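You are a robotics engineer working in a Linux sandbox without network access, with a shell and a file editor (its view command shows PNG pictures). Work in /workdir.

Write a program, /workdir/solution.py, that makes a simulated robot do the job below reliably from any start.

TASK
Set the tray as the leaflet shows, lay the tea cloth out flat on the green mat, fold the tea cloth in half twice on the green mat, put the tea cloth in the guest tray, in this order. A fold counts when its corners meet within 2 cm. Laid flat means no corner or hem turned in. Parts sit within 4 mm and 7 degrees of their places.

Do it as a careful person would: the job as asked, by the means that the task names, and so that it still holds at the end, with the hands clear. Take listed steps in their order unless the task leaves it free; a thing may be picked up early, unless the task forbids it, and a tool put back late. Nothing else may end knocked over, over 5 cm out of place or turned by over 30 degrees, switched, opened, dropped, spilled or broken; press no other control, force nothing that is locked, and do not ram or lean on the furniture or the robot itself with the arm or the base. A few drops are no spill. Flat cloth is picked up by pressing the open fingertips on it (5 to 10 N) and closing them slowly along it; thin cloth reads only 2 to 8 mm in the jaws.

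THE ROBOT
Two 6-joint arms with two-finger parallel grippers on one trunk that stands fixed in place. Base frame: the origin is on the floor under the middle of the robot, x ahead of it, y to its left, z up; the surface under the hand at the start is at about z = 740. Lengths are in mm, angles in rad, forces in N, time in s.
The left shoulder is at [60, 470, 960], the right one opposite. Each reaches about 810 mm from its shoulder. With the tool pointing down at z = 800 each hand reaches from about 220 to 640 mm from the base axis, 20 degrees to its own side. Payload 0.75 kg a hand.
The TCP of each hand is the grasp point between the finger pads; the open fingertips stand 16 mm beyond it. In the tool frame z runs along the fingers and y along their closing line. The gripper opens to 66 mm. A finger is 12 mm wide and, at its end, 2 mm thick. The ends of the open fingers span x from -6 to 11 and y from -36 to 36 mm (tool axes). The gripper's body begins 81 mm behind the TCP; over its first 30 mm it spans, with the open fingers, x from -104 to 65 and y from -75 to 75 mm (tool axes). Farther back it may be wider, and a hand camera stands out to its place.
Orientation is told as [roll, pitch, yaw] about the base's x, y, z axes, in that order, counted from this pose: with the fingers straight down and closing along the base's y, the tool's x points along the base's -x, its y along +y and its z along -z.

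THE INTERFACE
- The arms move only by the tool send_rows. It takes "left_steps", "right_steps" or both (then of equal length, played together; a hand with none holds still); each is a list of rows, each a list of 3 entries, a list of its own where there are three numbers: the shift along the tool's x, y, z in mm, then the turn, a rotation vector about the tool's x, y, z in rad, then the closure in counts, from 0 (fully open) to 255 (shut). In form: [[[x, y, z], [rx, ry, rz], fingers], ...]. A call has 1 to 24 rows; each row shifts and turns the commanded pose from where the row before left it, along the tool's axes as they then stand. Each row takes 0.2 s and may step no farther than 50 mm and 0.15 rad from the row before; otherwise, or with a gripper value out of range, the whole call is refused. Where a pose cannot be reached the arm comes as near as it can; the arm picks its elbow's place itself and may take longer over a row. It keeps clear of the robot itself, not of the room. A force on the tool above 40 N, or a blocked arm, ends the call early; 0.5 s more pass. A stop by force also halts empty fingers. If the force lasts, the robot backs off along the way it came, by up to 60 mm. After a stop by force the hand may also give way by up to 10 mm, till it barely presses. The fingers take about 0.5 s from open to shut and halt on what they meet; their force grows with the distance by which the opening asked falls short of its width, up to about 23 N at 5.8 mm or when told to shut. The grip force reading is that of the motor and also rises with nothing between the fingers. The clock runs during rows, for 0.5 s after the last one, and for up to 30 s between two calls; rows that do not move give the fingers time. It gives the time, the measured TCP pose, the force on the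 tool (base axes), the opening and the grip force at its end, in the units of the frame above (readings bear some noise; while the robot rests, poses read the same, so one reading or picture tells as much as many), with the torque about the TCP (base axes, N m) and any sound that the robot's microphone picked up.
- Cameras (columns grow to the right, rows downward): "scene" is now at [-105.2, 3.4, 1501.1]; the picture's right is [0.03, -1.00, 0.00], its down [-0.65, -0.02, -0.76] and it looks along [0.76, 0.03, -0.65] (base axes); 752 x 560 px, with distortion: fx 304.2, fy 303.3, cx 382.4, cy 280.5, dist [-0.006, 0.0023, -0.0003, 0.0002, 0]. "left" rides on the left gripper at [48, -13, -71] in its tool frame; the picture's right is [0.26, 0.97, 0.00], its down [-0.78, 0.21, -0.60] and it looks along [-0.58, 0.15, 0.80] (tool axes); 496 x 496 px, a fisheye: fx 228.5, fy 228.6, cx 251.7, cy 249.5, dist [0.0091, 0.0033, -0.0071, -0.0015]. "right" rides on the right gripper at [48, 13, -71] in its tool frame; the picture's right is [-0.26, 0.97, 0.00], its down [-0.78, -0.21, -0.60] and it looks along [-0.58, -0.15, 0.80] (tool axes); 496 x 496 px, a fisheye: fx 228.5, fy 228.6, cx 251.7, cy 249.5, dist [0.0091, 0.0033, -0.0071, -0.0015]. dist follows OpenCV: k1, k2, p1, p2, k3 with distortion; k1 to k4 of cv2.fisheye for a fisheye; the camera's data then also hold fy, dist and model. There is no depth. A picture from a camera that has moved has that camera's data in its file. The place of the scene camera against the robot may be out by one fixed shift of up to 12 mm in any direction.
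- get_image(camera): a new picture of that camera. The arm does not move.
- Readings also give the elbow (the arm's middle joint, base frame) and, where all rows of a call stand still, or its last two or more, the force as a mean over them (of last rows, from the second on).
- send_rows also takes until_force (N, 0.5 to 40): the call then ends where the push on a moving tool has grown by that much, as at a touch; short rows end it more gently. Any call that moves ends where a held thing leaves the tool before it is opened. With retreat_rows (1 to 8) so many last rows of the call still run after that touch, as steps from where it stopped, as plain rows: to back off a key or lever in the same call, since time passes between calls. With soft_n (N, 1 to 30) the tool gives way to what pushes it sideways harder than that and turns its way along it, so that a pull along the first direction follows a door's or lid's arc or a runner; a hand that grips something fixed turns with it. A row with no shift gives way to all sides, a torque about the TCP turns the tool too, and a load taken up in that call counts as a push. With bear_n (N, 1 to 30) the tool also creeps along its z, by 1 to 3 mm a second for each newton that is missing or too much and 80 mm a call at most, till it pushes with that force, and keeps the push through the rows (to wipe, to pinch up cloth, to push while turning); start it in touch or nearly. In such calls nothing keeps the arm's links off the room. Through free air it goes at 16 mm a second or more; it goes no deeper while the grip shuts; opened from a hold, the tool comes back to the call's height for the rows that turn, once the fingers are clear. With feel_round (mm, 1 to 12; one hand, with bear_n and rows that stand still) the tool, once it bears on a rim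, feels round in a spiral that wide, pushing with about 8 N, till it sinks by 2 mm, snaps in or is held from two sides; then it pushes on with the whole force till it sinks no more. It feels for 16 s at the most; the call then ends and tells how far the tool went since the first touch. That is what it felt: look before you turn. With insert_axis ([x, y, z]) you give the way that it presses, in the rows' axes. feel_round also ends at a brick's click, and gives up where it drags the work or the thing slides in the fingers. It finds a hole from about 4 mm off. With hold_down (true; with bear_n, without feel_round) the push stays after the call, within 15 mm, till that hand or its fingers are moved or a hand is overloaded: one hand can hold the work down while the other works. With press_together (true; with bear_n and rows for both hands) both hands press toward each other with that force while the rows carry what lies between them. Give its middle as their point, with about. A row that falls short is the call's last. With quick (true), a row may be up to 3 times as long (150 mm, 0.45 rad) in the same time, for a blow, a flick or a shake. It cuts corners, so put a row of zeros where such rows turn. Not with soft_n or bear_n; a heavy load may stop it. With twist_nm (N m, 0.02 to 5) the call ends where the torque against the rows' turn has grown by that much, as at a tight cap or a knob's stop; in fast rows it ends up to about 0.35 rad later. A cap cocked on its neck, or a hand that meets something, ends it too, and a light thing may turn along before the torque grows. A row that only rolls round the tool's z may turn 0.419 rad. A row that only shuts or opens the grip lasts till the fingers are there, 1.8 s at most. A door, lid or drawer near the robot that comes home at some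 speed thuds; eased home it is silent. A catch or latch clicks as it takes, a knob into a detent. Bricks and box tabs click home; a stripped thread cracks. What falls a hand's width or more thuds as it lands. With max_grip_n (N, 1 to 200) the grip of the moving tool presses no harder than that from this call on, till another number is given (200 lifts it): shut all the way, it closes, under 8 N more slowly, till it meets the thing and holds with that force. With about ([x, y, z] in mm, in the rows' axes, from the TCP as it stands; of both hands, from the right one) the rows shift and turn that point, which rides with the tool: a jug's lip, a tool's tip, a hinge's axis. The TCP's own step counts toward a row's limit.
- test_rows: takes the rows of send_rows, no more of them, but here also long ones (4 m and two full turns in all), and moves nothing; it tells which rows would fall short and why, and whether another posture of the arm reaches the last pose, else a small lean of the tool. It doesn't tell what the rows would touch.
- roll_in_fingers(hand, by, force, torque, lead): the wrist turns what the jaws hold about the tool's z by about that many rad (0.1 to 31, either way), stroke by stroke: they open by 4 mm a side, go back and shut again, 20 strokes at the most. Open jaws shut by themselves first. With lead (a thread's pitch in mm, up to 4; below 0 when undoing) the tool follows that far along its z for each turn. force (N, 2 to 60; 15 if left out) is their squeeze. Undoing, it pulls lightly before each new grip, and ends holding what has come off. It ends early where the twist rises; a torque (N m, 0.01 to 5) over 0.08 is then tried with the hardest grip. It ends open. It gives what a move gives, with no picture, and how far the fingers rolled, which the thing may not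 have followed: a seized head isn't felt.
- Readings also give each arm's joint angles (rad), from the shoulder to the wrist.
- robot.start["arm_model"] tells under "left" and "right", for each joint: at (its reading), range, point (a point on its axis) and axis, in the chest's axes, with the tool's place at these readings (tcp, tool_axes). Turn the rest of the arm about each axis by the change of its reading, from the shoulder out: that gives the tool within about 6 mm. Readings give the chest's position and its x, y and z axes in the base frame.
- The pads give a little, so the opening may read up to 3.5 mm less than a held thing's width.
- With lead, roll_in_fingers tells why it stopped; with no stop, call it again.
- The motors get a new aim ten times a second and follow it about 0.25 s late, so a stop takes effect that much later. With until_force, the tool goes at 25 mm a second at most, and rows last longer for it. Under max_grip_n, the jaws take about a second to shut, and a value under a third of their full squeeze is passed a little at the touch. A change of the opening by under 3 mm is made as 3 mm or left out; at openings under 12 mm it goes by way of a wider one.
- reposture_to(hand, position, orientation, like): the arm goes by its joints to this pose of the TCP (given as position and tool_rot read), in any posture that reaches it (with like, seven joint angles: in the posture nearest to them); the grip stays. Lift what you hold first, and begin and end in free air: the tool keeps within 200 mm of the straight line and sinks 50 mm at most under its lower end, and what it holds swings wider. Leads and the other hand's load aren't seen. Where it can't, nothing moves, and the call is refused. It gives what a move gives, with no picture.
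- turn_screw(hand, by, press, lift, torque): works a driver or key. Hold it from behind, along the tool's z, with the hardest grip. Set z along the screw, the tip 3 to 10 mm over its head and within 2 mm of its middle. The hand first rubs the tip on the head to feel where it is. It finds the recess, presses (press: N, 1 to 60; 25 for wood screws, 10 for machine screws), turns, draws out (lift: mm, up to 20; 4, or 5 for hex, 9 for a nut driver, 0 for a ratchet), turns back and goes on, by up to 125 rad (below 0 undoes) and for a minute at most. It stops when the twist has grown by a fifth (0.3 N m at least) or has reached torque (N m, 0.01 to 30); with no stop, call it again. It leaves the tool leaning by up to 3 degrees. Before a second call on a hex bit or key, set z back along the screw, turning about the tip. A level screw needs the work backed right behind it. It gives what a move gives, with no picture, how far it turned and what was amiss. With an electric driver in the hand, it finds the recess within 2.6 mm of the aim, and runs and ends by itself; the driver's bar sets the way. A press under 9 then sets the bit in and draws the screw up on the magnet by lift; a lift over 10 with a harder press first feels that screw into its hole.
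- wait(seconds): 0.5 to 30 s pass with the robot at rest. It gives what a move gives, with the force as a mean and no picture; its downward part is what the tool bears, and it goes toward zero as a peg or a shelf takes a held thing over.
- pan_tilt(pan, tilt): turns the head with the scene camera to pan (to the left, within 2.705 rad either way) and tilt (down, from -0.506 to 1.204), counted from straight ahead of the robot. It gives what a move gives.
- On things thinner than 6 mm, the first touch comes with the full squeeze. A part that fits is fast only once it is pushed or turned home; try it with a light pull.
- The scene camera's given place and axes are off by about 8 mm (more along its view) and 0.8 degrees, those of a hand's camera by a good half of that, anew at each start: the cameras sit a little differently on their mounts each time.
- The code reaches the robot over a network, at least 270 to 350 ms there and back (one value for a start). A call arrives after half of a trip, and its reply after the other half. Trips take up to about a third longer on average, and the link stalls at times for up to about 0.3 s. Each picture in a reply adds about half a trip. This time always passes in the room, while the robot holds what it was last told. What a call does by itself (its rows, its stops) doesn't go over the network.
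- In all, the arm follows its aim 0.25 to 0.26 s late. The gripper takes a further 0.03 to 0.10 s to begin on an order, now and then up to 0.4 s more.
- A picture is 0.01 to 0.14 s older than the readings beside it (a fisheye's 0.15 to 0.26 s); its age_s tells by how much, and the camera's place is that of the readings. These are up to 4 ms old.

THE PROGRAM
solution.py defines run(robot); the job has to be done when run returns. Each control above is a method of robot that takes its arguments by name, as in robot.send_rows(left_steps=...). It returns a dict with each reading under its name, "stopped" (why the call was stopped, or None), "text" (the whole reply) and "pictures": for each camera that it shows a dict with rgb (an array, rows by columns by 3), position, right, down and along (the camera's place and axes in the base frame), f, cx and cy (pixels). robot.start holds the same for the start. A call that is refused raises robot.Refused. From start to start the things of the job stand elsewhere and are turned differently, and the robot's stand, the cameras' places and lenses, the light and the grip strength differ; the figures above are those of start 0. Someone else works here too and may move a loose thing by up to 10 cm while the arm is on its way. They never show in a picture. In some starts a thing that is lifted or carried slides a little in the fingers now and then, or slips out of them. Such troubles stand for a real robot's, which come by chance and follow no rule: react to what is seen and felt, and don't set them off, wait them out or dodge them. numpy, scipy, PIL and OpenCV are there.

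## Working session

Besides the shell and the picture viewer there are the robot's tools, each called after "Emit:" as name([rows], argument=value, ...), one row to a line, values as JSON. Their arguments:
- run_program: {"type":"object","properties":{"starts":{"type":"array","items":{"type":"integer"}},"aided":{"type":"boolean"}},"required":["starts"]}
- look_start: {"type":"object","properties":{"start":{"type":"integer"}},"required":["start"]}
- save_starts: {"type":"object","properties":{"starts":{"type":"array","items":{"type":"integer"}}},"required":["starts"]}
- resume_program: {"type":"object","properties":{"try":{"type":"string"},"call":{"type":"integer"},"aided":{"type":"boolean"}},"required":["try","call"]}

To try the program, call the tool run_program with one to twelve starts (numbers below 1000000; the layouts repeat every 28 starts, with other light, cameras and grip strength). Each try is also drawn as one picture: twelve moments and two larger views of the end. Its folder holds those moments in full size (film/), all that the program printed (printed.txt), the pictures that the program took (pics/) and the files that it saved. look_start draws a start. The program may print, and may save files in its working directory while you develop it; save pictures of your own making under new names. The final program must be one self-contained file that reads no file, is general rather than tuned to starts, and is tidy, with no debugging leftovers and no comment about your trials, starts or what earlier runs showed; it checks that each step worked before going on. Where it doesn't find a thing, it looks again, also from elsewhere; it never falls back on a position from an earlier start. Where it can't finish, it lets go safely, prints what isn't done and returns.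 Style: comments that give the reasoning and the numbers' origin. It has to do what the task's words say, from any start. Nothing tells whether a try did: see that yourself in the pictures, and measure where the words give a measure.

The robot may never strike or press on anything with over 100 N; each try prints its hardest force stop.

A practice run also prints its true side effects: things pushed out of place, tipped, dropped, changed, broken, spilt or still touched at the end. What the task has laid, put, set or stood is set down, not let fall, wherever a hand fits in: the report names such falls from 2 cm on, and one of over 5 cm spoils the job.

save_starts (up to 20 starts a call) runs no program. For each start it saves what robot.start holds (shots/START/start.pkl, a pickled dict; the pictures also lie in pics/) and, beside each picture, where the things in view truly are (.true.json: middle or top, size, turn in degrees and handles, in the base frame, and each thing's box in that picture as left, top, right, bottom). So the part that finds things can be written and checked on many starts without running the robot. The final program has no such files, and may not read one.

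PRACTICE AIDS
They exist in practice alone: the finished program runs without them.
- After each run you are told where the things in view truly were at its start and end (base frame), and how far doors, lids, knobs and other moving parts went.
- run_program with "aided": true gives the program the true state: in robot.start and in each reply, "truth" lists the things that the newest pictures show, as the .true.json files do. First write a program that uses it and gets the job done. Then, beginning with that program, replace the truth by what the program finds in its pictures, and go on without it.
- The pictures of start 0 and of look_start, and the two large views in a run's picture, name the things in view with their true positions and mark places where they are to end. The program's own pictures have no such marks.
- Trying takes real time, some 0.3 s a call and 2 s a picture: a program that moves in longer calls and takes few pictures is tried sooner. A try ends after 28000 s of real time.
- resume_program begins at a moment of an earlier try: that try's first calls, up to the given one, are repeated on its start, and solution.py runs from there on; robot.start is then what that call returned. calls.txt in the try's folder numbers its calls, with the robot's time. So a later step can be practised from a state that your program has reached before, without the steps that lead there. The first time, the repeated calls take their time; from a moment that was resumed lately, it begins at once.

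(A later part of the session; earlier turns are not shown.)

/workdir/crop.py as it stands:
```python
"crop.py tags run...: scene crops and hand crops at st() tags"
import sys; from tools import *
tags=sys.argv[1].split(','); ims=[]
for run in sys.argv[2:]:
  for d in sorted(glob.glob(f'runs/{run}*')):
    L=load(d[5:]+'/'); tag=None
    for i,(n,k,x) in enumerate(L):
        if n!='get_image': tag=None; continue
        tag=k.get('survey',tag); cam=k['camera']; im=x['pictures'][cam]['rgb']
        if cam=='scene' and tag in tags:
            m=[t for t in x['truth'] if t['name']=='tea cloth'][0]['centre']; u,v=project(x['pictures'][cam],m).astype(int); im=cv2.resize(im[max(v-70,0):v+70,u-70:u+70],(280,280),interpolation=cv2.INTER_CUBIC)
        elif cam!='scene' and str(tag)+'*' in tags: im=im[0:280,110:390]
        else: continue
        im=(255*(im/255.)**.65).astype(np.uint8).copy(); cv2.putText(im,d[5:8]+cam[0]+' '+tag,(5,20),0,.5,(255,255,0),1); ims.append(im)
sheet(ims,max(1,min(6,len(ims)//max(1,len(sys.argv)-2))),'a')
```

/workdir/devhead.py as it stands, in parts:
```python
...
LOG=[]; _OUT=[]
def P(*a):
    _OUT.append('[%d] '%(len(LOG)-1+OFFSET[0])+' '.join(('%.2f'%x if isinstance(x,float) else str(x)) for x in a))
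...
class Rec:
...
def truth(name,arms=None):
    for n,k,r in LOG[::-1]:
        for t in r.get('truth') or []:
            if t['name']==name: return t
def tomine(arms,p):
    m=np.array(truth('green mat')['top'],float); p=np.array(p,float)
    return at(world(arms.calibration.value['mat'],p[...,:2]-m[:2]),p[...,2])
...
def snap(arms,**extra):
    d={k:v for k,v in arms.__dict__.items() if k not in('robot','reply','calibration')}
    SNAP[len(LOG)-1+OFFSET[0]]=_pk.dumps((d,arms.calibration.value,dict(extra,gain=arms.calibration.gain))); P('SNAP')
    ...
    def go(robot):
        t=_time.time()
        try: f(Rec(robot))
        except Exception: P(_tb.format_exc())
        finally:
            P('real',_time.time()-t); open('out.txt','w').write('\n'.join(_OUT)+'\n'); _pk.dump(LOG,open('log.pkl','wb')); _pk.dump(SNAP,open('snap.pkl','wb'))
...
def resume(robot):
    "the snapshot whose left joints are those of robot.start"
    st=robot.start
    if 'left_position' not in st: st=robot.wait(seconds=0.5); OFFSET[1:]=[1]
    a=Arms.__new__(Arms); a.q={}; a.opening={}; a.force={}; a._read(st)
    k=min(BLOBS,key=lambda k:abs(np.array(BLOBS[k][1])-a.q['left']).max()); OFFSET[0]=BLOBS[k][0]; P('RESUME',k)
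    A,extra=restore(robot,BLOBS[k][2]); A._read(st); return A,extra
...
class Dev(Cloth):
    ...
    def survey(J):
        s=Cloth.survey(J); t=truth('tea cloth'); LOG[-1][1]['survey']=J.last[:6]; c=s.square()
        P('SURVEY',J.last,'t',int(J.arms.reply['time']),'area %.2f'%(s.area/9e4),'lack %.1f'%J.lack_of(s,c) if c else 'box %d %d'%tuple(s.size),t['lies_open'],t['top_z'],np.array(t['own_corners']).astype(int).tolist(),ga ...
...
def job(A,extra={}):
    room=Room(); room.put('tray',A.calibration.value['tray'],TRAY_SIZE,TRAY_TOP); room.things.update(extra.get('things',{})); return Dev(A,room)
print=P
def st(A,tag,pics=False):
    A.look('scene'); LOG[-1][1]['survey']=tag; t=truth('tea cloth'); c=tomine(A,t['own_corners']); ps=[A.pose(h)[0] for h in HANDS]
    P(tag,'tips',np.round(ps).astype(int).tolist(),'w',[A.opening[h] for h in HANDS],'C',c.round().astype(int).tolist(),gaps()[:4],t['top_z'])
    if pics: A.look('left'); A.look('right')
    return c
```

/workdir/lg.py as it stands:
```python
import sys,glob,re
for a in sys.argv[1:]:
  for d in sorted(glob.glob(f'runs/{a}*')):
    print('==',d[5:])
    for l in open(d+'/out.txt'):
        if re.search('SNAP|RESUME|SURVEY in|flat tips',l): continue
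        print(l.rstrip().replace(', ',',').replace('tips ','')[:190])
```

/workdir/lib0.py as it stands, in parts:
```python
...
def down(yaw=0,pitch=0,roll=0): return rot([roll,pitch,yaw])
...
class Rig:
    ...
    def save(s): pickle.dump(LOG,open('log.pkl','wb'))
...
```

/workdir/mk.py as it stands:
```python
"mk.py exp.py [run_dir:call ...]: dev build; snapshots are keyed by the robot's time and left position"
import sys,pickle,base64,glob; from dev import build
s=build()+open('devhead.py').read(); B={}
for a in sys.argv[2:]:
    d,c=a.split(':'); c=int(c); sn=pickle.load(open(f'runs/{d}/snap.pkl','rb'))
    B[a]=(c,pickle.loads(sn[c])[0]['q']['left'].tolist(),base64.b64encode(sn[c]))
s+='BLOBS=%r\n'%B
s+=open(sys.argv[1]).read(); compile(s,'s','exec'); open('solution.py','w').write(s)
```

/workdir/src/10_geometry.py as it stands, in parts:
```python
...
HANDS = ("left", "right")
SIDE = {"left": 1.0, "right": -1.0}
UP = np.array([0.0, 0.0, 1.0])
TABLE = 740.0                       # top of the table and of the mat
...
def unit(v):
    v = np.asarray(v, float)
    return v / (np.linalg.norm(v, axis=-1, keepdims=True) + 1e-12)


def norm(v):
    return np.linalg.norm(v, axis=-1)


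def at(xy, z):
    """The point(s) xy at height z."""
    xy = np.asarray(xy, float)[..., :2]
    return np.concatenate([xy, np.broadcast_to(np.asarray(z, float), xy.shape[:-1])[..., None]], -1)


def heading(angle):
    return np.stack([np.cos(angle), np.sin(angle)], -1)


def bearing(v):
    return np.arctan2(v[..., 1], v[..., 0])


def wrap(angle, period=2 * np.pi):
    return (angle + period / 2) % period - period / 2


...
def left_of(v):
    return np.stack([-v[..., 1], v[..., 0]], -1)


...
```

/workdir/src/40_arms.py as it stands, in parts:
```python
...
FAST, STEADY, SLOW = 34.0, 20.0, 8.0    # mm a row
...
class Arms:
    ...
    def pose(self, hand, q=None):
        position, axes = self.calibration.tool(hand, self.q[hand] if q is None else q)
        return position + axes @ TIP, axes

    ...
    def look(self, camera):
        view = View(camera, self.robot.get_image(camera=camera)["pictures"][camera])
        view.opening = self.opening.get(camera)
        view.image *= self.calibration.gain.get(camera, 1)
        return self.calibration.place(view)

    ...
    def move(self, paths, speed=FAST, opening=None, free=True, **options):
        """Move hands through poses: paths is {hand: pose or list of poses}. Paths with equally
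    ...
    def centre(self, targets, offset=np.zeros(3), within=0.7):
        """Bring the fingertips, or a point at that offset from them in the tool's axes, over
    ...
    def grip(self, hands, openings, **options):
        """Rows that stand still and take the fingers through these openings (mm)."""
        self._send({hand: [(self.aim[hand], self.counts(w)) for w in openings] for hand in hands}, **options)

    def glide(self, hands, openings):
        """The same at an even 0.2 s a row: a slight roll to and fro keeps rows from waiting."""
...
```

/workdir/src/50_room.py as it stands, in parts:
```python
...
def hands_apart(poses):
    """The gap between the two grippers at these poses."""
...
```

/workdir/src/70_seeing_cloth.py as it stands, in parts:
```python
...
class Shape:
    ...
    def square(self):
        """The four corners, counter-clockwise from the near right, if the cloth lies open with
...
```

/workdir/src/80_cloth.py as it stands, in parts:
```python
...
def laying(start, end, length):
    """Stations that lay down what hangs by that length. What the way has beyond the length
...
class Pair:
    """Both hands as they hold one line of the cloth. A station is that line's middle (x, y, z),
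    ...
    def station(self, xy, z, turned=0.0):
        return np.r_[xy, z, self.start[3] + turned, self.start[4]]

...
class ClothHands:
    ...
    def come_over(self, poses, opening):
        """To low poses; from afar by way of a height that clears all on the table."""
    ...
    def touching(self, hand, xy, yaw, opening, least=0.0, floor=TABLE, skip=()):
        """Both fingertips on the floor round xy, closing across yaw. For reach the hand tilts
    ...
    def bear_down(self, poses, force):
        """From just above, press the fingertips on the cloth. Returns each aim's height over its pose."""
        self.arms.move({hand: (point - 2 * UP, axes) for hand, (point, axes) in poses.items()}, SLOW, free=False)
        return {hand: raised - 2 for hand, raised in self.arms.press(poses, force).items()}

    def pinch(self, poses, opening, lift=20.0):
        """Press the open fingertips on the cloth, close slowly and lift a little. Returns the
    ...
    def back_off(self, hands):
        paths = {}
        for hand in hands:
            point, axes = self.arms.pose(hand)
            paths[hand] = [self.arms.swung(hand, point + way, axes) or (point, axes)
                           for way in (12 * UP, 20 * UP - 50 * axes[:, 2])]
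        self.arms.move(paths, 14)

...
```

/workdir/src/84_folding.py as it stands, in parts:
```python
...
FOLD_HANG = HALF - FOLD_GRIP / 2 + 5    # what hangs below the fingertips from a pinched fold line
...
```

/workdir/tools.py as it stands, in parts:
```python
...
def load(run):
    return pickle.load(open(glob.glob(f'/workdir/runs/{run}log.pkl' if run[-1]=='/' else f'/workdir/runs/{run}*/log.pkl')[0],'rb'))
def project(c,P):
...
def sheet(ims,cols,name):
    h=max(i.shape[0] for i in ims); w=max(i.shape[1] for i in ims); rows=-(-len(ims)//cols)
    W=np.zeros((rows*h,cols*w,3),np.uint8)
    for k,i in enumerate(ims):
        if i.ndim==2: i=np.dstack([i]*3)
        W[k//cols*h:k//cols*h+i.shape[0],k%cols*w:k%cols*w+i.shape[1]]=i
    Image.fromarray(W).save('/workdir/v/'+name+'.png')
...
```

```bash
cd /workdir; cat > exp/e33.py <<'E'
W=44.; FLAP=12.
def ufold(A,J,tips,idx,foot,least=0.0,y=None,tag='1'):
    line=unit(tips['left']-tips['right']); ahead=-left_of(line)
    poses={h:J.touching(h,tips[h]+(FLAP+W/2)*ahead-SIDE[h]*17*line,bearing(-SIDE[h]*line),W,least) for h in HANDS}
    P('apart',hands_apart([poses[h] for h in HANDS]))
    P(J.pinch(poses,W)); st(A,'pinched',True)
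    pair=Pair(A,{h:(A.pose(h)[0],poses[h][1]) for h in HANDS}); s0=pair.start; tr=wrap(np.pi/2-s0[3]); y=s0[1] if y is None else y; edge=J.mat[0]-210
    S=lambda x,z:pair.station([x,y],z,tr)
    pair.go([S(s0[0]+40,830),S(s0[0]+70,930),S(s0[0]+40,1035)],STEADY); pair.go([S(edge-25,1035)],12); A.grip(HANDS,[0]*4); C=st(A,'hang',True)
    pair.go([S(edge-25,965),S(edge+40,940),S(edge+120,905),S(edge+190,870),S(edge+240,845)],12); C=st(A,'half',True)
    def goal():
        f={h:C[foot[h],:2].mean(0) if len(foot[h]) else None for h in HANDS}
        if all(v is not None for v in f.values()): return (f['left']+f['right'])/2,bearing(f['left']-f['right'])
        h=[h for h in HANDS if f[h] is not None][0]; return f[h]-[0,SIDE[h]*(s0[4]/2+17)],np.pi/2
    mid,ang=goal(); T=lambda dx,z:np.r_[mid+(dx+FLAP)*heading(ang-np.pi/2),z,ang,s0[4]]
    pair.go([T(100,832),T(55,812),T(20,790)],10); C=st(A,'near',True); mid,ang=goal()
    pair.go([T(-8,768),T(0,750)],6); st(A,'over',True)
    spots={h:T(0,0)[:2]+SIDE[h]*s0[4]/2*heading(ang) for h in HANDS}
    held={h:J.touching(h,spots[h],ang-SIDE[h]*np.pi/2-np.pi/2+np.pi/2*0+ (0 if False else 0)+ (0),W,least) for h in HANDS} if False else {h:J.touching(h,spots[h],bearing(-SIDE[h]*heading(ang)),W,least) for h in HANDS}
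    hs=J.bear_down({h:(p+1.5*UP,R) for h,(p,R) in held.items()},7); st(A,'landed'); P('F',A.force)
    back=at((W+4)/2*heading(ang-np.pi/2),0.)
    A.move({h:[(p+(hs[h]+1.5)*UP+back*7/24,R)] for h,(p,R) in held.items()},8,opening=14,free=False); st(A,'w14')
    A.move({h:[(p+(hs[h]+1.5)*UP+back,R)] for h,(p,R) in held.items()},3,opening=(14,W+4),free=False); st(A,'open'); P('F',A.force)
    J.back_off(HANDS); st(A,'free',True); J.last='fold'+tag; J.survey()
@harness
def run(robot):
    A,x=resume(robot); J=job(A,x); shape=J.survey(); sq=shape.square(); C=st(A,'flat')
    corners={'left':sq[3],'right':sq[0]}; far={'left':sq[2],'right':sq[1]}
    idx={h:[int(norm(C[:,:2]-corners[h].tip).argmin())] for h in HANDS}; foot={h:[int(norm(C[:,:2]-far[h].tip).argmin())] for h in HANDS}
    ufold(A,J,{h:C[idx[h][0],:2] for h in HANDS},idx,foot)
E
sed -i 's/^    held={h:J.touching(h,spots\[h\],ang-SIDE.* if False else /    held=/' exp/e33.py; grep -n "held=" exp/e33.py; python3 mk.py exp/e33.py 035_start1:215 035_start26:173 034_start22:122 033_start18:126
```

```text
19:    held={h:J.touching(h,spots[h],bearing(-SIDE[h]*heading(ang)),W,least) for h in HANDS}
```

Emit:
resume_program(try="034_start22", call=122, aided=true)

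```text
start 22: the program ran to its end; ended at 364 s after 42 calls; force stops 0; side effects: none; picture: runs/049_start22/film.png
truly, at the start (base frame, mm): drip bowl middle [605.0, 271.0, 755.0], turned -81.0 degrees; tea mug middle [740.0, 322.0, 777.0], turned 99.0 degrees; tea infuser middle [618.0, 445.0, 764.0], turned -53.0 degrees; mug lid middle [527.0, 377.0, 754.0], turned 92.0 degrees; tea cloth middle [361.0, 362.0, 760.0], its own corners [[282.0, 439.0, 750.0], [296.0, 270.0, 749.0], [430.0, 276.0, 745.0], [437.0, 454.0, 745.0]], 32% lying open; green mat top [465.0, 30.0, 740.0], turned -90.0 degrees; tray top [413.0, -300.0, 746.0], turned -90.0 degrees; bamboo basket middle [363.0, 362.0, 755.0], turned -88.0 degrees
truly, at the end (base frame, mm): drip bowl middle [605.0, 271.0, 755.0], turned -81.0 degrees; tea mug middle [740.0, 322.0, 777.0], turned 99.0 degrees; tea infuser middle [618.0, 445.0, 764.0], turned -53.0 degrees; mug lid middle [527.0, 377.0, 754.0], turned 92.0 degrees; tea cloth middle [380.0, 27.0, 743.0], its own corners [[309.0, -128.0, 743.0], [341.0, -125.0, 741.0], [315.0, 169.0, 741.0], [300.0, 171.0, 743.0]], 53% lying open; green mat top [465.0, 30.0, 740.0], turned -90.0 degrees; tray top [413.0, -300.0, 746.0], turned -90.0 degrees; bamboo basket middle [363.0, 360.0, 755.0], turned -88.0 degrees; red tin middle [410.0, -970.0, 750.0], turned -90.0 degrees
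```

Emit:
resume_program(try="035_start1", call=215, aided=true)

```text
start 1: the program ran to its end; ended at 582 s after 46 calls; force stops 0; side effects: none; picture: runs/050_start1/film.png
truly, at the start (base frame, mm): drip bowl middle [536.0, 140.0, 755.0], turned -33.0 degrees; tea mug middle [731.0, 277.0, 777.0], turned 37.0 degrees; tea infuser middle [547.0, 336.0, 764.0], turned -108.0 degrees; mug lid middle [690.0, 407.0, 754.0], turned 83.0 degrees; tea cloth middle [384.0, 235.0, 760.0], its own corners [[303.0, 311.0, 750.0], [321.0, 142.0, 749.0], [456.0, 152.0, 745.0], [458.0, 329.0, 745.0]], 32% lying open; green mat top [465.0, -70.0, 740.0], turned -90.0 degrees; tray top [413.0, -400.0, 746.0], turned -90.0 degrees; bamboo basket middle [386.0, 236.0, 755.0], turned -86.0 degrees
truly, at the end (base frame, mm): drip bowl middle [536.0, 140.0, 755.0], turned -33.0 degrees; tea mug middle [731.0, 277.0, 777.0], turned 37.0 degrees; tea infuser middle [547.0, 336.0, 764.0], turned -108.0 degrees; mug lid middle [690.0, 407.0, 754.0], turned 83.0 degrees; tea cloth middle [358.0, -59.0, 745.0], its own corners [[298.0, 85.0, 746.0], [309.0, -213.0, 746.0], [320.0, -211.0, 745.0], [292.0, 82.0, 754.0]], 47% lying open; green mat top [465.0, -70.0, 740.0], turned -90.0 degrees; tray top [413.0, -400.0, 746.0], turned -90.0 degrees; guest tray middle [460.0, -400.0, 748.0], turned 180.0 degrees
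```

```bash
cd /workdir; python3 lg.py 049 050 | cut -c1-175; python3 crop.py 'half,near,over,open,free,fold1' 049 050
```

```text
== 049_start22
[125] apart 24.33
[130] []
[131] pinched [[315,151,759],[329,-110,758]] w [2.2,2.2] C [[321,-130,743],[579,-112,744],[565,184,741],[300,169,748]] [259,265,299,296] 773.00
[137] hang [[230,154,1036],[231,-109,1035]] w [2.2,2.2] C [[223,-130,1020],[230,-115,780],[227,171,782],[218,172,1025]] [17,9,302,286] 1050.00
[142] half [[497,150,846],[495,-111,848]] w [2.2,2.2] C [[486,-131,835],[297,-124,741],[298,170,743],[485,169,834]] [189,187,300,294] 861.00
[146] near [[330,155,788],[329,-110,787]] w [2.2,2.2] C [[322,-130,771],[297,-124,741],[298,170,743],[318,173,776]] [25,20,303,294] 802.00
[150] over [[311,151,750],[308,-109,752]] w [2.2,2.2] C [[293,-127,746],[302,-123,741],[300,170,743],[296,172,742]] [10,4,299,293] 766.00
[154] landed [[312,153,742],[312,-105,744]] w [2.2,2.2] C [[297,-123,741],[308,-123,740],[301,172,741],[296,173,743]] [11,5,296,295] 763.00
[154] F {'left': array([-1.3, 0.8, 8.9]),'right': array([-2.3,-2.7, 8.8])}
[156] w14 [[317,153,742],[315,-103,743]] w [14.1,13.9] C [[295,-122,741],[313,-122,741],[305,171,741],[296,173,744]] [18,9,295,292] 761.00
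[158] open [[335,152,742],[334,-104,743]] w [46.6,47.3] C [[314,-128,743],[348,-123,741],[316,169,741],[301,173,743]] [34,15,300,294] 761.00
[158] F {'left': array([-2.8, 2.5, 4.7]),'right': array([-3. ,-2.4, 4.8])}
[160] free [[335,154,811],[334,-105,810]] w [47.3,47.3] C [[309,-127,743],[341,-125,741],[315,169,741],[300,172,743]] [32,15,299,295] 757.00
[164] SURVEY fold1 t 363 area 0.51 box 166 305 0.53 757.00 [[309,-128,743],[341,-125,741],[315,169,741],[300,171,743]] [32,15,299,295,297,299]
[164] real 141.91
== 050_start1
[218] apart 16.01
[226] []
[227] pinched [[339,60,756],[341,-195,760]] w [2.4,2.4] C [[337,81,750],[335,-216,745],[586,-217,744],[587,81,741]] [297,298,250,251] 772.00
[233] hang [[233,58,1035],[232,-194,1037]] w [2.4,2.4] C [[232,78,1028],[226,-216,1022],[237,-216,780],[231,75,789]] [294,291,3,11] 1049.00
[238] half [[495,61,846],[496,-196,844]] w [2.4,2.4] C [[495,81,839],[489,-217,829],[300,-213,747],[307,79,754]] [298,292,188,189] 860.00
[242] near [[339,60,787],[332,-196,788]] w [2.4,2.4] C [[338,80,781],[327,-217,772],[298,-213,747],[308,79,754]] [297,292,30,29] 802.00
[246] over [[319,58,754],[310,-193,752]] w [2.4,2.4] C [[317,79,748],[298,-214,742],[297,-212,741],[308,78,754]] [294,290,9,2] 769.00
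[251] landed [[322,57,744],[312,-193,744]] w [2.4,2.4] C [[317,81,743],[297,-212,742],[299,-212,741],[307,80,755]] [294,292,10,2] 762.00
[251] F {'left': array([-1.7, 0.9, 7.5]),'right': array([-2.3,-1.9, 8.5])}
[253] w14 [[325,57,743],[319,-191,744]] w [14.1,14.0] C [[313,80,743],[298,-211,743],[305,-211,741],[305,79,755]] [291,290,8,7] 759.00
[255] open [[340,56,743],[334,-192,744]] w [48.0,47.9] C [[311,79,743],[310,-213,744],[321,-211,742],[301,79,754]] [292,291,10,11] 758.00
[255] F {'left': array([-3.1, 2.6, 7.1]),'right': array([-4.1,-1.5, 7.9])}
[257] free [[341,59,808],[336,-193,813]] w [47.6,48.3] C [[301,84,746],[311,-214,746],[322,-212,745],[295,81,754]] [298,294,7,11] 768.00
[261] SURVEY fold1 t 581 area 0.46 box 147 305 0.47 768.00 [[298,85,746],[309,-213,746],[320,-211,745],[292,82,754]] [298,294,7,11,297,295]
[261] real 132.07
```

```bash
cd /workdir; python3 crop.py 'pinched*,hang*,over*,free*,free,fold1' 049 050
```

```text
(no output)
```

View /workdir/v/a.png

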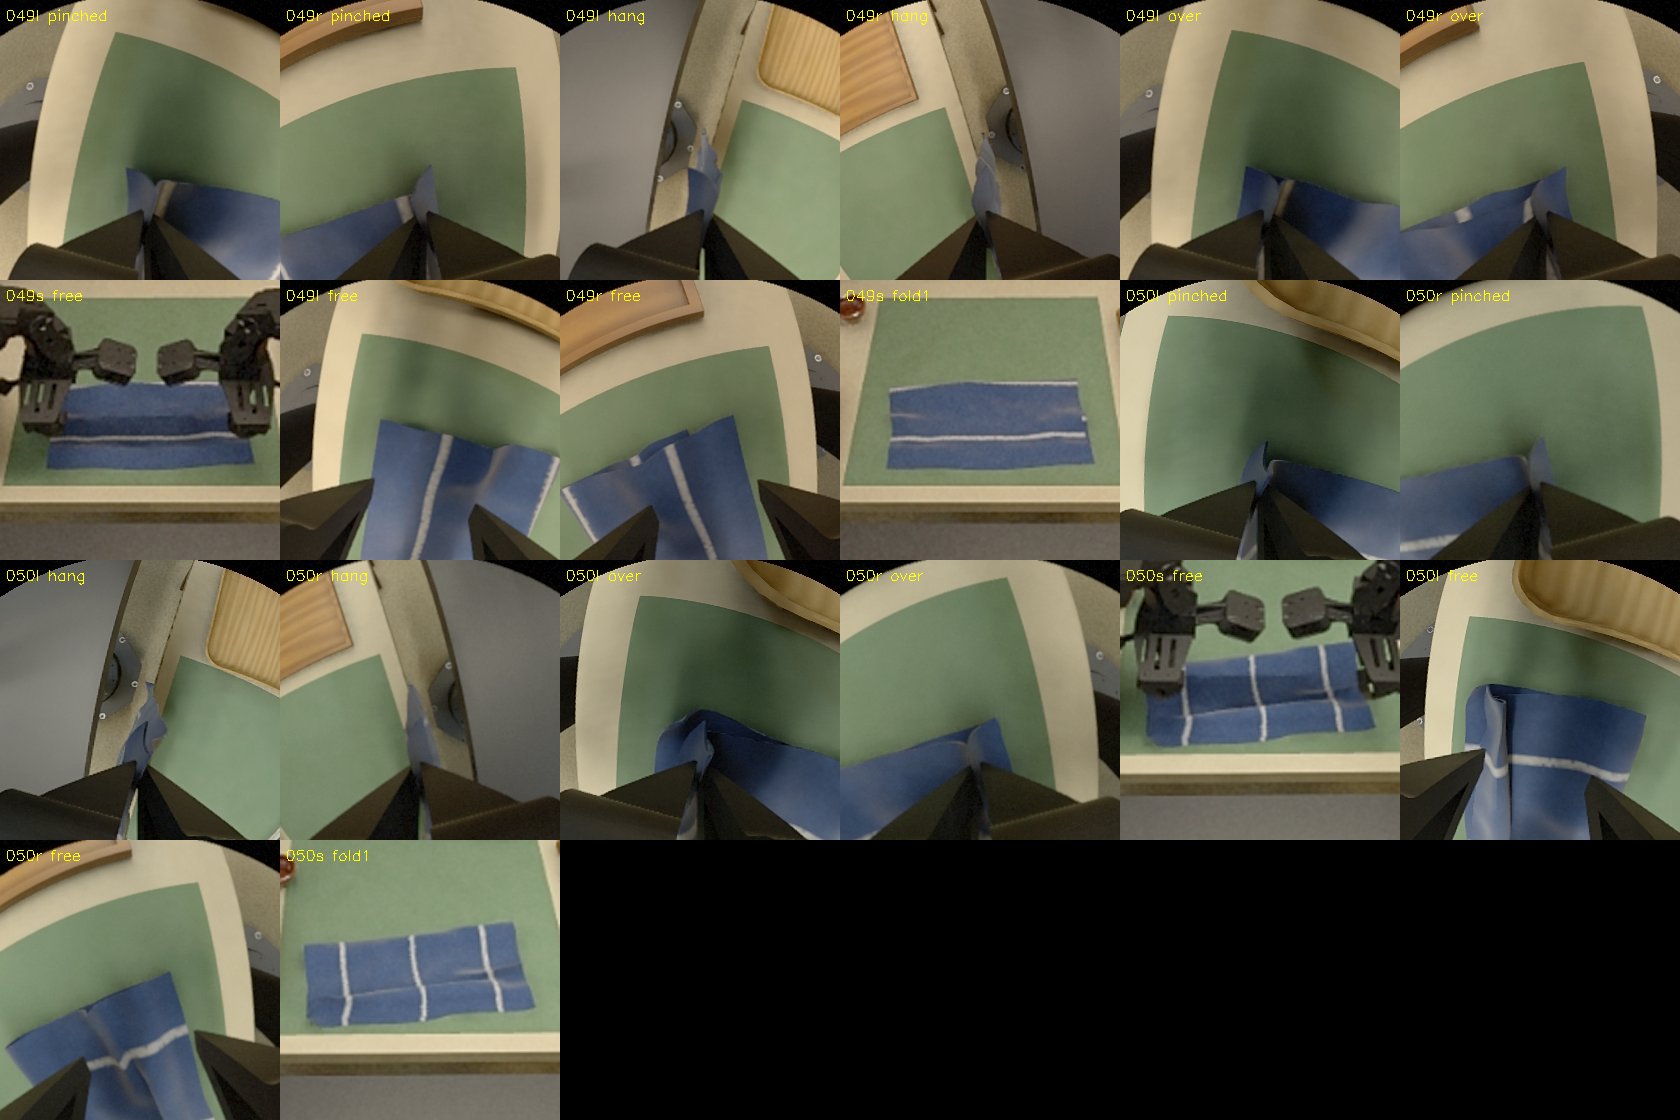

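```bash
cd /workdir
ls runs/050_start1/film | head -20; python3 - <<'E'
from PIL import Image
import glob
f=sorted(glob.glob('/workdir/runs/050_start1/film/*'))
im=Image.open(f[3]); print(im.size)
W=Image.new('RGB',(im.size[0]*2,im.size[1]))
W.paste(im,(0,0)); W.paste(Image.open(f[-1]).resize(im.size),(im.size[0],0)); W.save('/workdir/v/a.png')
E
```

```text
00_509s.png
01_510s.png
02_512s.png
03_533s.png
04_544s.png
05_554s.png
06_564s.png
07_568s.png
08_570s.png
09_573s.png
10_582s.png
11_582s.png
(640, 400)
```

View /workdir/v/a.png

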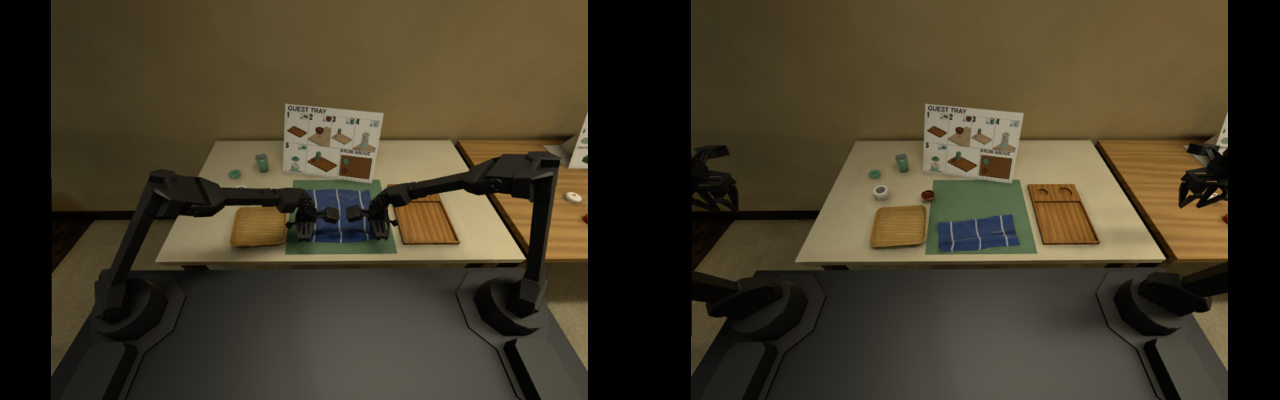

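```bash
cd /workdir; python3 - <<'E'
from tools import *
L=load('050'); ims=[]
tag=None
for i,(n,k,x) in enumerate(L):
    if n!='get_image': continue
    tag=k.get('survey',tag)
    if (k['camera']=='left' and tag in('hang','over')) or (k['camera']=='scene' and tag=='fold1'):
        c=x['pictures'][k['camera']]; im=(255*(c['rgb']/255.)**.5).astype(np.uint8).copy()
        print(i,tag,k['camera'],np.round(c['position']))
        for z,col in ((740,(255,0,0)),):
            for y in range(-400,401,20): cv2.circle(im,tuple(project(c,[255,y,z]).astype(int)),1,col,-1)
        for (xx,z),col in (((150,890),(255,255,0)),((170,840),(0,255,255))):
            for y in range(-400,401,20): cv2.circle(im,tuple(project(c,[xx,y,z]).astype(int)),1,col,-1)
        ims.append(im)
sheet(ims,3,'a')
E
```

```text
19 hang left [ 228.  110. 1124.]
32 over left [313. 114. 844.]
46 fold1 scene [-114.   -0. 1487.]
```

View /workdir/v/a.png

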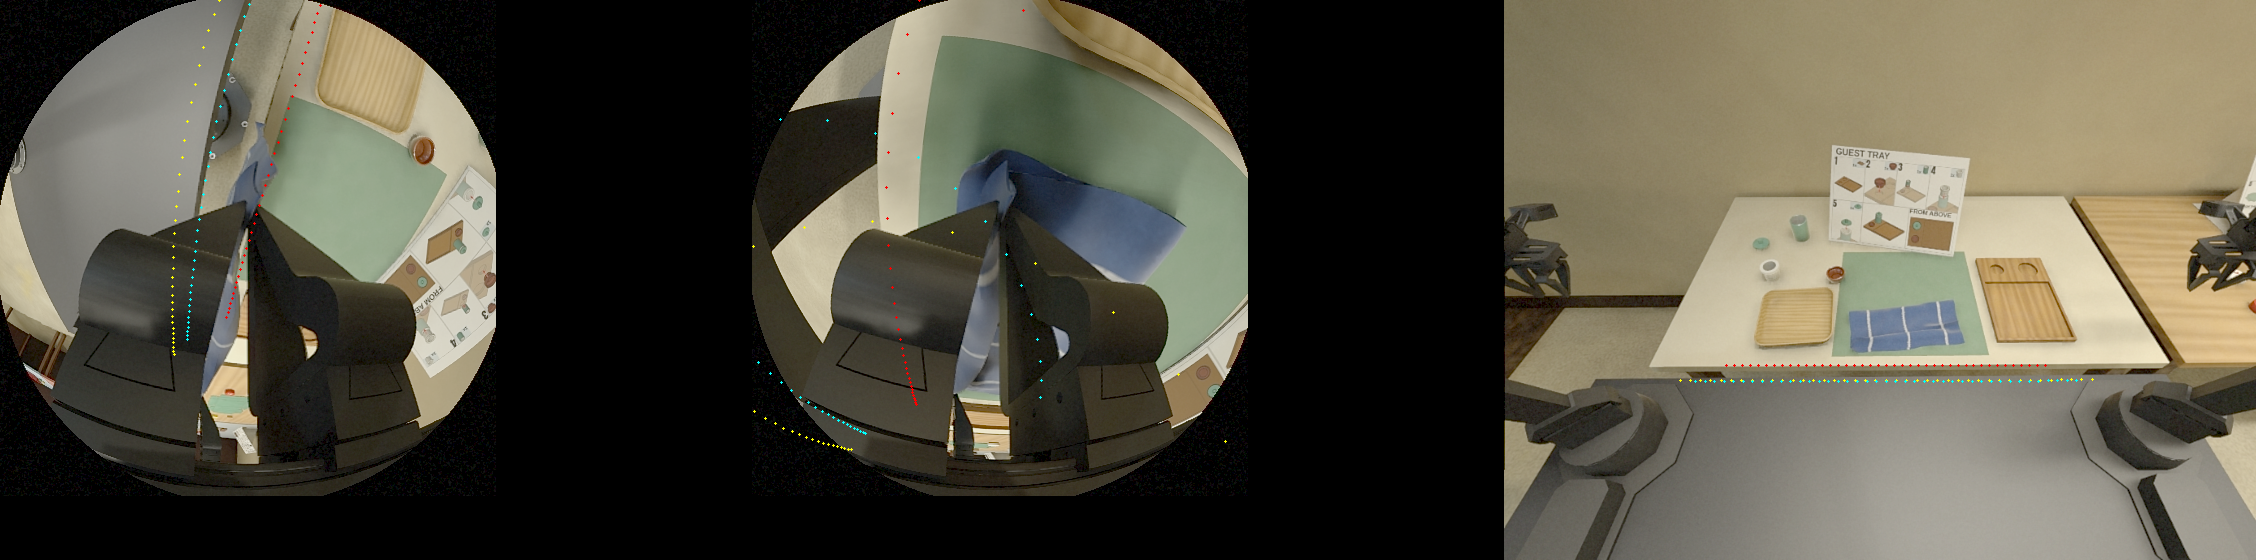

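```bash
cd /workdir
cat exp/e27.py; python3 lg.py 036 037 038 039 | cut -c1-175
```

```text
def st(A,tag):
    A.look('scene'); t=truth('tea cloth'); c=tomine(A,t['own_corners']); ps=[A.pose(h)[0] for h in HANDS]
    P(tag,'tips',np.round(ps).astype(int).tolist(),'w',[A.opening[h] for h in HANDS],'C',c.round().astype(int).tolist(),gaps()[:4],t['top_z'])
@harness
def run(robot):
    A,x=resume(robot); J=job(A,x); shape=J.survey()
    tips=np.array([c.tip for c in shape.square()]); ends={"left": tips[[2, 3]], "right": tips[[0, 1]]}
    line = unit(ends["left"].mean(0) - ends["right"].mean(0)); W=FOLD_GRIP
    poses={h: J.touching(h, shape.inside(ends[h].mean(0), -SIDE[h] * line, FOLD_INSET), bearing(-SIDE[h] * line), W) for h in HANDS}
    J.come_over({h:(p+30*UP,R) for h,(p,R) in poses.items()},W); st(A,'over')
    J.bear_down(poses,7); st(A,'down'); P([A.force[h] for h in HANDS])
    A.glide(poses,np.linspace(W,14,9)[1:]); A.grip(poses,[0,0]); st(A,'shut'); P([A.force[h] for h in HANDS])
    pair=Pair(A,poses); s=pair.start.copy()
    for z in (760,800,840,915):
        s[2]=z; pair.go([s],10); A.grip(HANDS,[0]*2); st(A,'z%d'%z); A.look('left'); A.look('right')
    way=np.array([-1.,0]); crease=np.r_[J.mat[0]-150,s[1]]
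    end=pair.station(crease,TABLE+16,wrap(np.pi/2-s[3])); down=laying(pair.station(crease-(FOLD_HANG+30)*way,0.,wrap(np.pi/2-s[3])),end,FOLD_HANG)
    pair.go([down[0]+[0,0,25,0,0]],12); A.grip(HANDS,[0]*3); st(A,'top')
    pair.go(down[:3],10); st(A,'d2'); pair.go(down[3:6],10); st(A,'d5'); pair.go(down[6:],10); st(A,'laid')
    A.grip(HANDS,[32.]); st(A,'open'); J.back_off(HANDS); J.last='first_fold'; J.survey()
== 036_start1
[219] over [[456,58,773],[454,-201,770]] w [58.4,57.6] C [[306,75,744],[307,-214,749],[600,-214,744],[602,83,741]] [289,297,296,293] 750.00
[221] down [[456,59,741],[458,-198,743]] w [58.4,57.8] C [[307,75,744],[308,-215,749],[600,-214,744],[602,83,741]] [290,297,295,292] 749.00
[221] [array([-5.5, 5.2, 8.1]),array([-2.3,-0.9, 7.1])]
[224] shut [[457,57,741],[461,-197,743]] w [2.9,2.5] C [[340,82,741],[338,-215,749],[581,-215,742],[558,82,741]] [297,298,218,243] 766.00
[224] [array([-2.5, 2.2, 7.6]),array([-0.3,-0.2, 7. ])]
[227] z760 [[454,60,752],[456,-199,757]] w [2.9,2.5] C [[338,84,743],[333,-211,749],[573,-214,743],[556,83,741]] [295,298,218,240] 776.00
[232] z800 [[457,57,805],[455,-200,804]] w [2.9,2.5] C [[369,89,741],[351,-206,748],[547,-213,744],[520,82,741]] [295,296,151,196] 821.00
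[237] z840 [[455,59,839],[454,-201,838]] w [2.9,2.5] C [[397,90,741],[376,-202,749],[513,-212,741],[480,81,745]] [293,295,83,137] 856.00
[242] z915 [[456,59,916],[457,-200,915]] w [2.9,2.5] C [[446,92,799],[441,-202,784],[451,-213,796],[469,72,816]] [294,287,30,15] 933.00
[247] top [[473,57,919],[473,-201,916]] w [2.9,2.5] C [[465,90,802],[456,-204,784],[467,-214,796],[490,69,819]] [294,284,33,15] 935.00
[249] d2 [[414,62,854],[413,-200,858]] w [2.9,2.5] C [[421,91,741],[432,-205,741],[436,-214,741],[416,75,750]] [296,290,17,10] 874.00
[251] d5 [[341,58,810],[344,-203,807]] w [2.9,2.5] C [[410,92,743],[433,-205,741],[436,-212,745],[402,81,743]] [298,295,14,8] 826.00
[253] laid [[317,60,759],[317,-202,758]] w [2.9,2.5] C [[410,92,741],[430,-205,741],[432,-212,745],[402,83,743]] [298,297,12,7] 775.00
[255] open [[317,61,758],[317,-202,757]] w [31.9,32.5] C [[411,92,741],[429,-204,741],[431,-211,745],[404,83,744]] [297,295,11,7] 774.00
[258] SURVEY first_fold t 567 area 0.48 box 154 304 0.51 765.00 [[409,93,741],[427,-203,741],[429,-210,745],[401,84,744]] [297,295,12,7,304,288]
[258] real 132.72
== 037_start26
[177] over [[459,59,777],[447,-204,773]] w [58.3,57.8] C [[310,89,743],[294,-208,747],[591,-222,741],[604,68,741]] [297,290,295,297] 749.00
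[181] down [[459,57,742],[445,-203,742]] w [57.4,57.8] C [[317,90,743],[294,-207,747],[591,-222,741],[602,69,741]] [298,291,286,297] 749.00
[181] [array([1.1,0.8,8.9]),array([-0.8,-0.2, 7.5])]
[184] shut [[456,54,742],[443,-201,742]] w [5.1,5.7] C [[341,92,743],[316,-209,744],[563,-224,741],[566,69,741]] [302,293,226,248] 767.00
[184] [array([-0.2, 0.1, 7.4]),array([0.5,0.6,6. ])]
[187] z760 [[454,57,756],[443,-202,758]] w [2.9,2.5] C [[339,91,743],[322,-209,745],[559,-220,741],[557,73,741]] [301,293,219,237] 778.00
[192] z800 [[455,57,801],[443,-204,800]] w [2.9,2.5] C [[368,92,742],[339,-205,745],[533,-219,741],[531,72,741]] [299,291,164,195] 819.00
[197] z840 [[454,57,838],[443,-205,841]] w [2.9,2.5] C [[397,90,742],[373,-208,741],[498,-218,741],[493,73,741]] [298,291,97,125] 858.00
[202] z915 [[456,56,930],[444,-204,914]] w [2.9,2.5] C [[442,97,814],[428,-197,781],[437,-205,795],[449,69,821]] [294,274,29,12] 945.00
[207] top [[467,58,899],[470,-204,915]] w [2.9,2.5] C [[460,84,781],[452,-210,784],[459,-218,797],[463,63,789]] [294,281,21,11] 932.00
[209] d2 [[412,58,858],[412,-205,859]] w [2.9,2.5] C [[405,91,742],[434,-207,741],[435,-214,741],[408,69,748]] [299,284,22,7] 876.00
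[211] d5 [[340,58,809],[339,-204,808]] w [2.9,2.5] C [[406,93,741],[429,-206,741],[429,-213,742],[408,72,742]] [300,286,21,7] 825.00
[213] laid [[315,58,757],[315,-204,758]] w [2.9,2.5] C [[406,93,741],[429,-206,741],[428,-213,742],[407,72,742]] [300,286,21,7] 775.00
[215] open [[314,59,756],[314,-205,756]] w [31.7,32.7] C [[407,96,741],[426,-204,741],[425,-212,742],[408,75,742]] [301,287,21,8] 770.00
[218] SURVEY first_fold t 448 area 0.49 box 160 309 0.52 760.00 [[408,93,741],[426,-207,741],[425,-215,742],[410,72,742]] [301,287,21,8,308,279]
[218] real 123.27
== 038_start22
[126] over [[436,163,774],[444,-103,773]] w [58.3,58.3] C [[295,-128,743],[591,-112,745],[581,176,741],[281,169,744]] [296,300,297,288] 749.00
[129] down [[436,161,742],[446,-93,742]] w [58.3,57.4] C [[297,-129,743],[590,-112,744],[581,176,741],[282,169,744]] [294,299,298,288] 749.00
[129] [array([-2.2, 3.1, 9. ]),array([-2.6,-3.4, 6.1])]
[132] shut [[436,159,742],[445,-91,742]] w [9.0,2.2] C [[327,-134,743],[564,-117,745],[554,182,741],[307,168,745]] [238,247,302,299] 764.00
[132] [array([-1. , 1.2, 7.1]),array([-1.6,-1.8, 5.3])]
[135] z760 [[431,162,756],[443,-96,755]] w [8.8,2.2] C [[328,-138,744],[570,-112,744],[551,186,741],[301,163,745]] [243,251,301,299] 770.00
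[140] z800 [[434,160,802],[440,-99,800]] w [8.8,2.2] C [[346,-139,742],[550,-108,745],[527,188,741],[321,160,745]] [206,208,300,297] 815.00
[145] z840 [[434,161,844],[442,-96,841]] w [8.8,2.2] C [[388,-138,741],[514,-107,741],[486,190,741],[362,162,741]] [130,127,301,298] 858.00
[150] z915 [[433,162,914],[442,-97,916]] w [8.8,2.2] C [[449,-136,797],[457,-109,783],[428,183,794],[418,161,777]] [28,24,299,293] 930.00
[155] top [[470,163,917],[471,-97,919]] w [8.8,2.2] C [[477,-135,800],[486,-109,786],[466,183,797],[456,162,780]] [28,23,298,293] 933.00
[157] d2 [[414,164,856],[413,-98,856]] w [8.8,2.2] C [[426,-135,741],[463,-110,741],[445,182,741],[456,164,741]] [45,21,301,293] 870.00
[159] d5 [[341,162,809],[340,-98,809]] w [8.8,2.2] C [[421,-134,742],[444,-111,743],[433,185,741],[438,165,741]] [33,21,299,296] 822.00
[161] laid [[316,162,758],[316,-97,758]] w [8.8,2.2] C [[420,-134,743],[443,-111,744],[432,185,741],[437,165,741]] [33,21,299,296] 772.00
[163] open [[315,162,758],[315,-98,757]] w [31.9,32.1] C [[419,-134,742],[442,-111,743],[432,185,741],[438,165,741]] [33,21,300,296] 768.00
[166] SURVEY first_fold t 354 area 0.48 box 156 321 0.53 768.00 [[419,-134,742],[442,-111,743],[432,185,741],[438,165,741]] [33,21,300,296,319,276]
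[166] real 105.44
== 039_start18
[130] over [[424,127,772],[444,-133,773]] w [57.7,58.0] C [[273,143,744],[296,-154,741],[590,-136,741],[570,164,743]] [298,301,298,295] 747.00
[132] down [[423,128,741],[446,-131,742]] w [58.0,58.0] C [[273,143,744],[296,-154,741],[590,-136,741],[570,164,743]] [298,301,298,295] 747.00
[132] [array([-1.6, 2.2, 8.3]),array([-2.4,-1.5, 7.4])]
[133] STOP stopped in row 8 (right hand): the held thing left the tool; the commanded pose is now the measured one
[133] Traceback (most recent call last):
  File "solution.py",line 1567,in go
    try: f(Rec(robot))
         ~^^^^^^^^^^^^
  File "solution.py",line 1613,in run
    A.glide(poses,np.linspace(W,14,9)[1:]); A.grip(poses,[0,0]); st(A,'shut'); P([A.force[h] for h in HANDS])
    ~~~~~~~^^^^^^^^^^^^^^^^^^^^^^^^^^^^^^^
  File "solution.py",line 670,in glide
    self._send({hand: [(self.aim[hand] + i % 2 * roll,self.counts(w)) for i,w in enumerate(openings)]
    ~~~~~~~~~~^^^^^^^^^^^^^^^^^^^^^^^^^^^^^^^^^^^^^^^^^^^^^^^^^^^^^^^^^^^^^^^^^^^^^^^^^^^^^^^^^^^^^^^^^
                for hand in hands})
                ^^^^^^^^^^^^^^^^^^^
  File "solution.py",line 566,in _send
    raise Trouble("a move was " + reply["stopped"].split(";")[0])
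<run_path>.Trouble: a move was stopped in row 8 (right hand): the held thing left the tool

[133] real 16.42
```

```bash
cd /workdir; cat > exp/e34.py <<'E'
@harness
def run(robot):
    A,x=resume(robot); J=job(A,x); A.look('scene'); C=tomine(A,truth('tea cloth')['own_corners']); m=C.mean(0)
    ix={h:[int(np.argmax((C[:,:2]-m[:2])@[s,SIDE[h]])) for s in (-1,1)] for h in HANDS}
    ends={h:C[ix[h],:2] for h in HANDS}; line=unit(ends['left'].mean(0)-ends['right'].mean(0)); ahead=-left_of(line)
    poses={h:J.touching(h,ends[h].mean(0)+OFF*ahead-SIDE[h]*INS*line,bearing(-SIDE[h]*line),W) for h in HANDS}
    def rel(tag):
        A.look('scene'); LOG[-1][1]['survey']=tag; t=truth('tea cloth'); C=tomine(A,t['own_corners']); out=[]
        for h in HANDS:
            p=A.pose(h)[0]; out.append((h[0],A.opening[h],*[np.round([(C[i,:2]-p[:2])@ahead,(C[i,:2]-p[:2])@line,C[i,2]-p[2]]).astype(int).tolist() for i in ix[h]]))
        P(tag,*out,t['top_z']); return C
    J.come_over({h:(p+30*UP,R) for h,(p,R) in poses.items()},W); A.move({h:(p+6*UP,R) for h,(p,R) in poses.items()},SLOW); A.centre({h:poses[h][0] for h in HANDS})
    J.bear_down(poses,7); rel('down')
    A.glide(poses,np.linspace(W,14,9)[1:]); A.grip(poses,[0,0]); rel('shut')
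    pair=Pair(A,poses); s=pair.start.copy(); tr=wrap(np.pi/2-s[3])
    pair.go([pair.station(s[:2],915)],12); A.grip(HANDS,[0]*2); rel('hang'); A.look('left'); A.look('right')
    way=np.array([-1.,0]); crease=np.r_[J.mat[0]-130,s[1]]; ahead=-way; line=np.array([0,1.])
    end=pair.station(crease,TABLE+16,tr); down=laying(pair.station(crease-(FOLD_HANG+30)*way,0.,tr),end,FOLD_HANG)
    pair.go([down[0]+[0,0,25,0,0]],12); A.grip(HANDS,[0]*3)
    pair.go(down,10); A.grip(HANDS,[32.]); J.back_off(HANDS); C=rel('free')
    P('RESULT',OFF,W,[(h,(C[ix[h][0]]-C[ix[h][1]]).round().tolist()) for h in HANDS]); snap(A,things=J.room.things)
E
cat > go.sh <<'E'
#!/bin/bash
# go.sh exp.py 'PARAMS' snaps...
f=$1; p=$2; shift 2; (echo "$p"; cat $f) > /tmp/cur.py; python3 mk.py /tmp/cur.py "$@"
E
chmod +x go.sh; export S="035_start1:215 035_start26:173 034_start22:122 033_start18:126"; ./go.sh exp/e34.py 'OFF=8;W=46.;INS=17' $S
```

```text
(no output)
```

Emit:
resume_program(try="034_start22", call=122, aided=true)

```text
start 22: the program ran to its end; ended at 341 s after 27 calls; force stops 0; side effects: none; picture: runs/051_start22/film.png
truly, at the start (base frame, mm): drip bowl middle [605.0, 271.0, 755.0], turned -81.0 degrees; tea mug middle [740.0, 322.0, 777.0], turned 99.0 degrees; tea infuser middle [618.0, 445.0, 764.0], turned -53.0 degrees; mug lid middle [527.0, 377.0, 754.0], turned 92.0 degrees; tea cloth middle [361.0, 362.0, 760.0], its own corners [[282.0, 439.0, 750.0], [296.0, 270.0, 749.0], [430.0, 276.0, 745.0], [437.0, 454.0, 745.0]], 32% lying open; green mat top [465.0, 30.0, 740.0], turned -90.0 degrees; tray top [413.0, -300.0, 746.0], turned -90.0 degrees; bamboo basket middle [363.0, 362.0, 755.0], turned -88.0 degrees
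truly, at the end (base frame, mm): drip bowl middle [605.0, 271.0, 755.0], turned -81.0 degrees; tea mug middle [740.0, 322.0, 777.0], turned 99.0 degrees; tea infuser middle [618.0, 445.0, 764.0], turned -53.0 degrees; mug lid middle [527.0, 377.0, 754.0], turned 92.0 degrees; tea cloth middle [389.0, 31.0, 743.0], its own corners [[456.0, -130.0, 743.0], [463.0, -110.0, 749.0], [450.0, 183.0, 741.0], [466.0, 170.0, 741.0]], 52% lying open; green mat top [465.0, 30.0, 740.0], turned -90.0 degrees; tray top [413.0, -300.0, 746.0], turned -90.0 degrees; bamboo basket middle [363.0, 360.0, 755.0], turned -88.0 degrees; guest tray middle [460.0, -300.0, 748.0], turned 180.0 degrees
```

Emit:
resume_program(try="033_start18", call=126, aided=true)

```text
start 18: the program ran to its end; ended at 317 s after 24 calls; force stops 0; side effects: none; picture: runs/052_start18/film.png
truly, at the start (base frame, mm): drip bowl middle [587.0, 402.0, 755.0], turned -148.0 degrees; tea mug middle [741.0, 437.0, 777.0], turned -61.0 degrees; tea infuser middle [753.0, 345.0, 764.0], turned 76.0 degrees; mug lid middle [627.0, 505.0, 754.0], turned -81.0 degrees; tea cloth middle [397.0, 379.0, 760.0], its own corners [[301.0, 433.0, 750.0], [359.0, 273.0, 749.0], [487.0, 315.0, 745.0], [446.0, 488.0, 745.0]], 32% lying open; green mat top [465.0, 30.0, 740.0], turned -90.0 degrees; tray top [413.0, -300.0, 746.0], turned -90.0 degrees; bamboo basket middle [399.0, 380.0, 755.0], turned -72.0 degrees
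truly, at the end (base frame, mm): drip bowl middle [587.0, 402.0, 755.0], turned -148.0 degrees; tea mug middle [741.0, 437.0, 777.0], turned -61.0 degrees; tea infuser middle [753.0, 345.0, 764.0], turned 76.0 degrees; tea cloth middle [386.0, 1.0, 743.0], its own corners [[454.0, 158.0, 741.0], [457.0, -139.0, 741.0], [447.0, -152.0, 741.0], [465.0, 147.0, 745.0]], 53% lying open; green mat top [465.0, 30.0, 740.0], turned -90.0 degrees; tray top [413.0, -300.0, 746.0], turned -90.0 degrees; guest tray middle [460.0, -300.0, 748.0], turned -180.0 degrees; bamboo basket middle [395.0, 378.0, 755.0], turned -73.0 degrees
```

```bash
cd /workdir; S="035_start1:215 035_start26:173 034_start22:122 033_start18:126"; ./go.sh exp/e34.py 'OFF=0;W=46.;INS=17' $S
```

```text
(no output)
```

Emit:
resume_program(try="033_start18", call=126, aided=true)

```text
start 18: the program ran to its end; ended at 317 s after 24 calls; force stops 0; side effects: none; picture: runs/053_start18/film.png
truly, at the start (base frame, mm): drip bowl middle [587.0, 402.0, 755.0], turned -148.0 degrees; tea mug middle [741.0, 437.0, 777.0], turned -61.0 degrees; tea infuser middle [753.0, 345.0, 764.0], turned 76.0 degrees; mug lid middle [627.0, 505.0, 754.0], turned -81.0 degrees; tea cloth middle [397.0, 379.0, 760.0], its own corners [[301.0, 433.0, 750.0], [359.0, 273.0, 749.0], [487.0, 315.0, 745.0], [446.0, 488.0, 745.0]], 32% lying open; green mat top [465.0, 30.0, 740.0], turned -90.0 degrees; tray top [413.0, -300.0, 746.0], turned -90.0 degrees; bamboo basket middle [399.0, 380.0, 755.0], turned -72.0 degrees
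truly, at the end (base frame, mm): drip bowl middle [587.0, 402.0, 755.0], turned -148.0 degrees; tea mug middle [741.0, 437.0, 777.0], turned -61.0 degrees; tea infuser middle [753.0, 345.0, 764.0], turned 76.0 degrees; tea cloth middle [391.0, 4.0, 743.0], its own corners [[461.0, 156.0, 741.0], [453.0, -142.0, 741.0], [466.0, -144.0, 741.0], [466.0, 156.0, 747.0]], 55% lying open; green mat top [465.0, 30.0, 740.0], turned -90.0 degrees; tray top [413.0, -300.0, 746.0], turned -90.0 degrees; guest tray middle [460.0, -300.0, 748.0], turned -180.0 degrees; bamboo basket middle [395.0, 378.0, 755.0], turned -73.0 degrees
```

```bash
cd /workdir; S="035_start1:215 035_start26:173 034_start22:122 033_start18:126"; ./go.sh exp/e34.py 'OFF=16;W=46.;INS=17' $S
```

```text
(no output)
```

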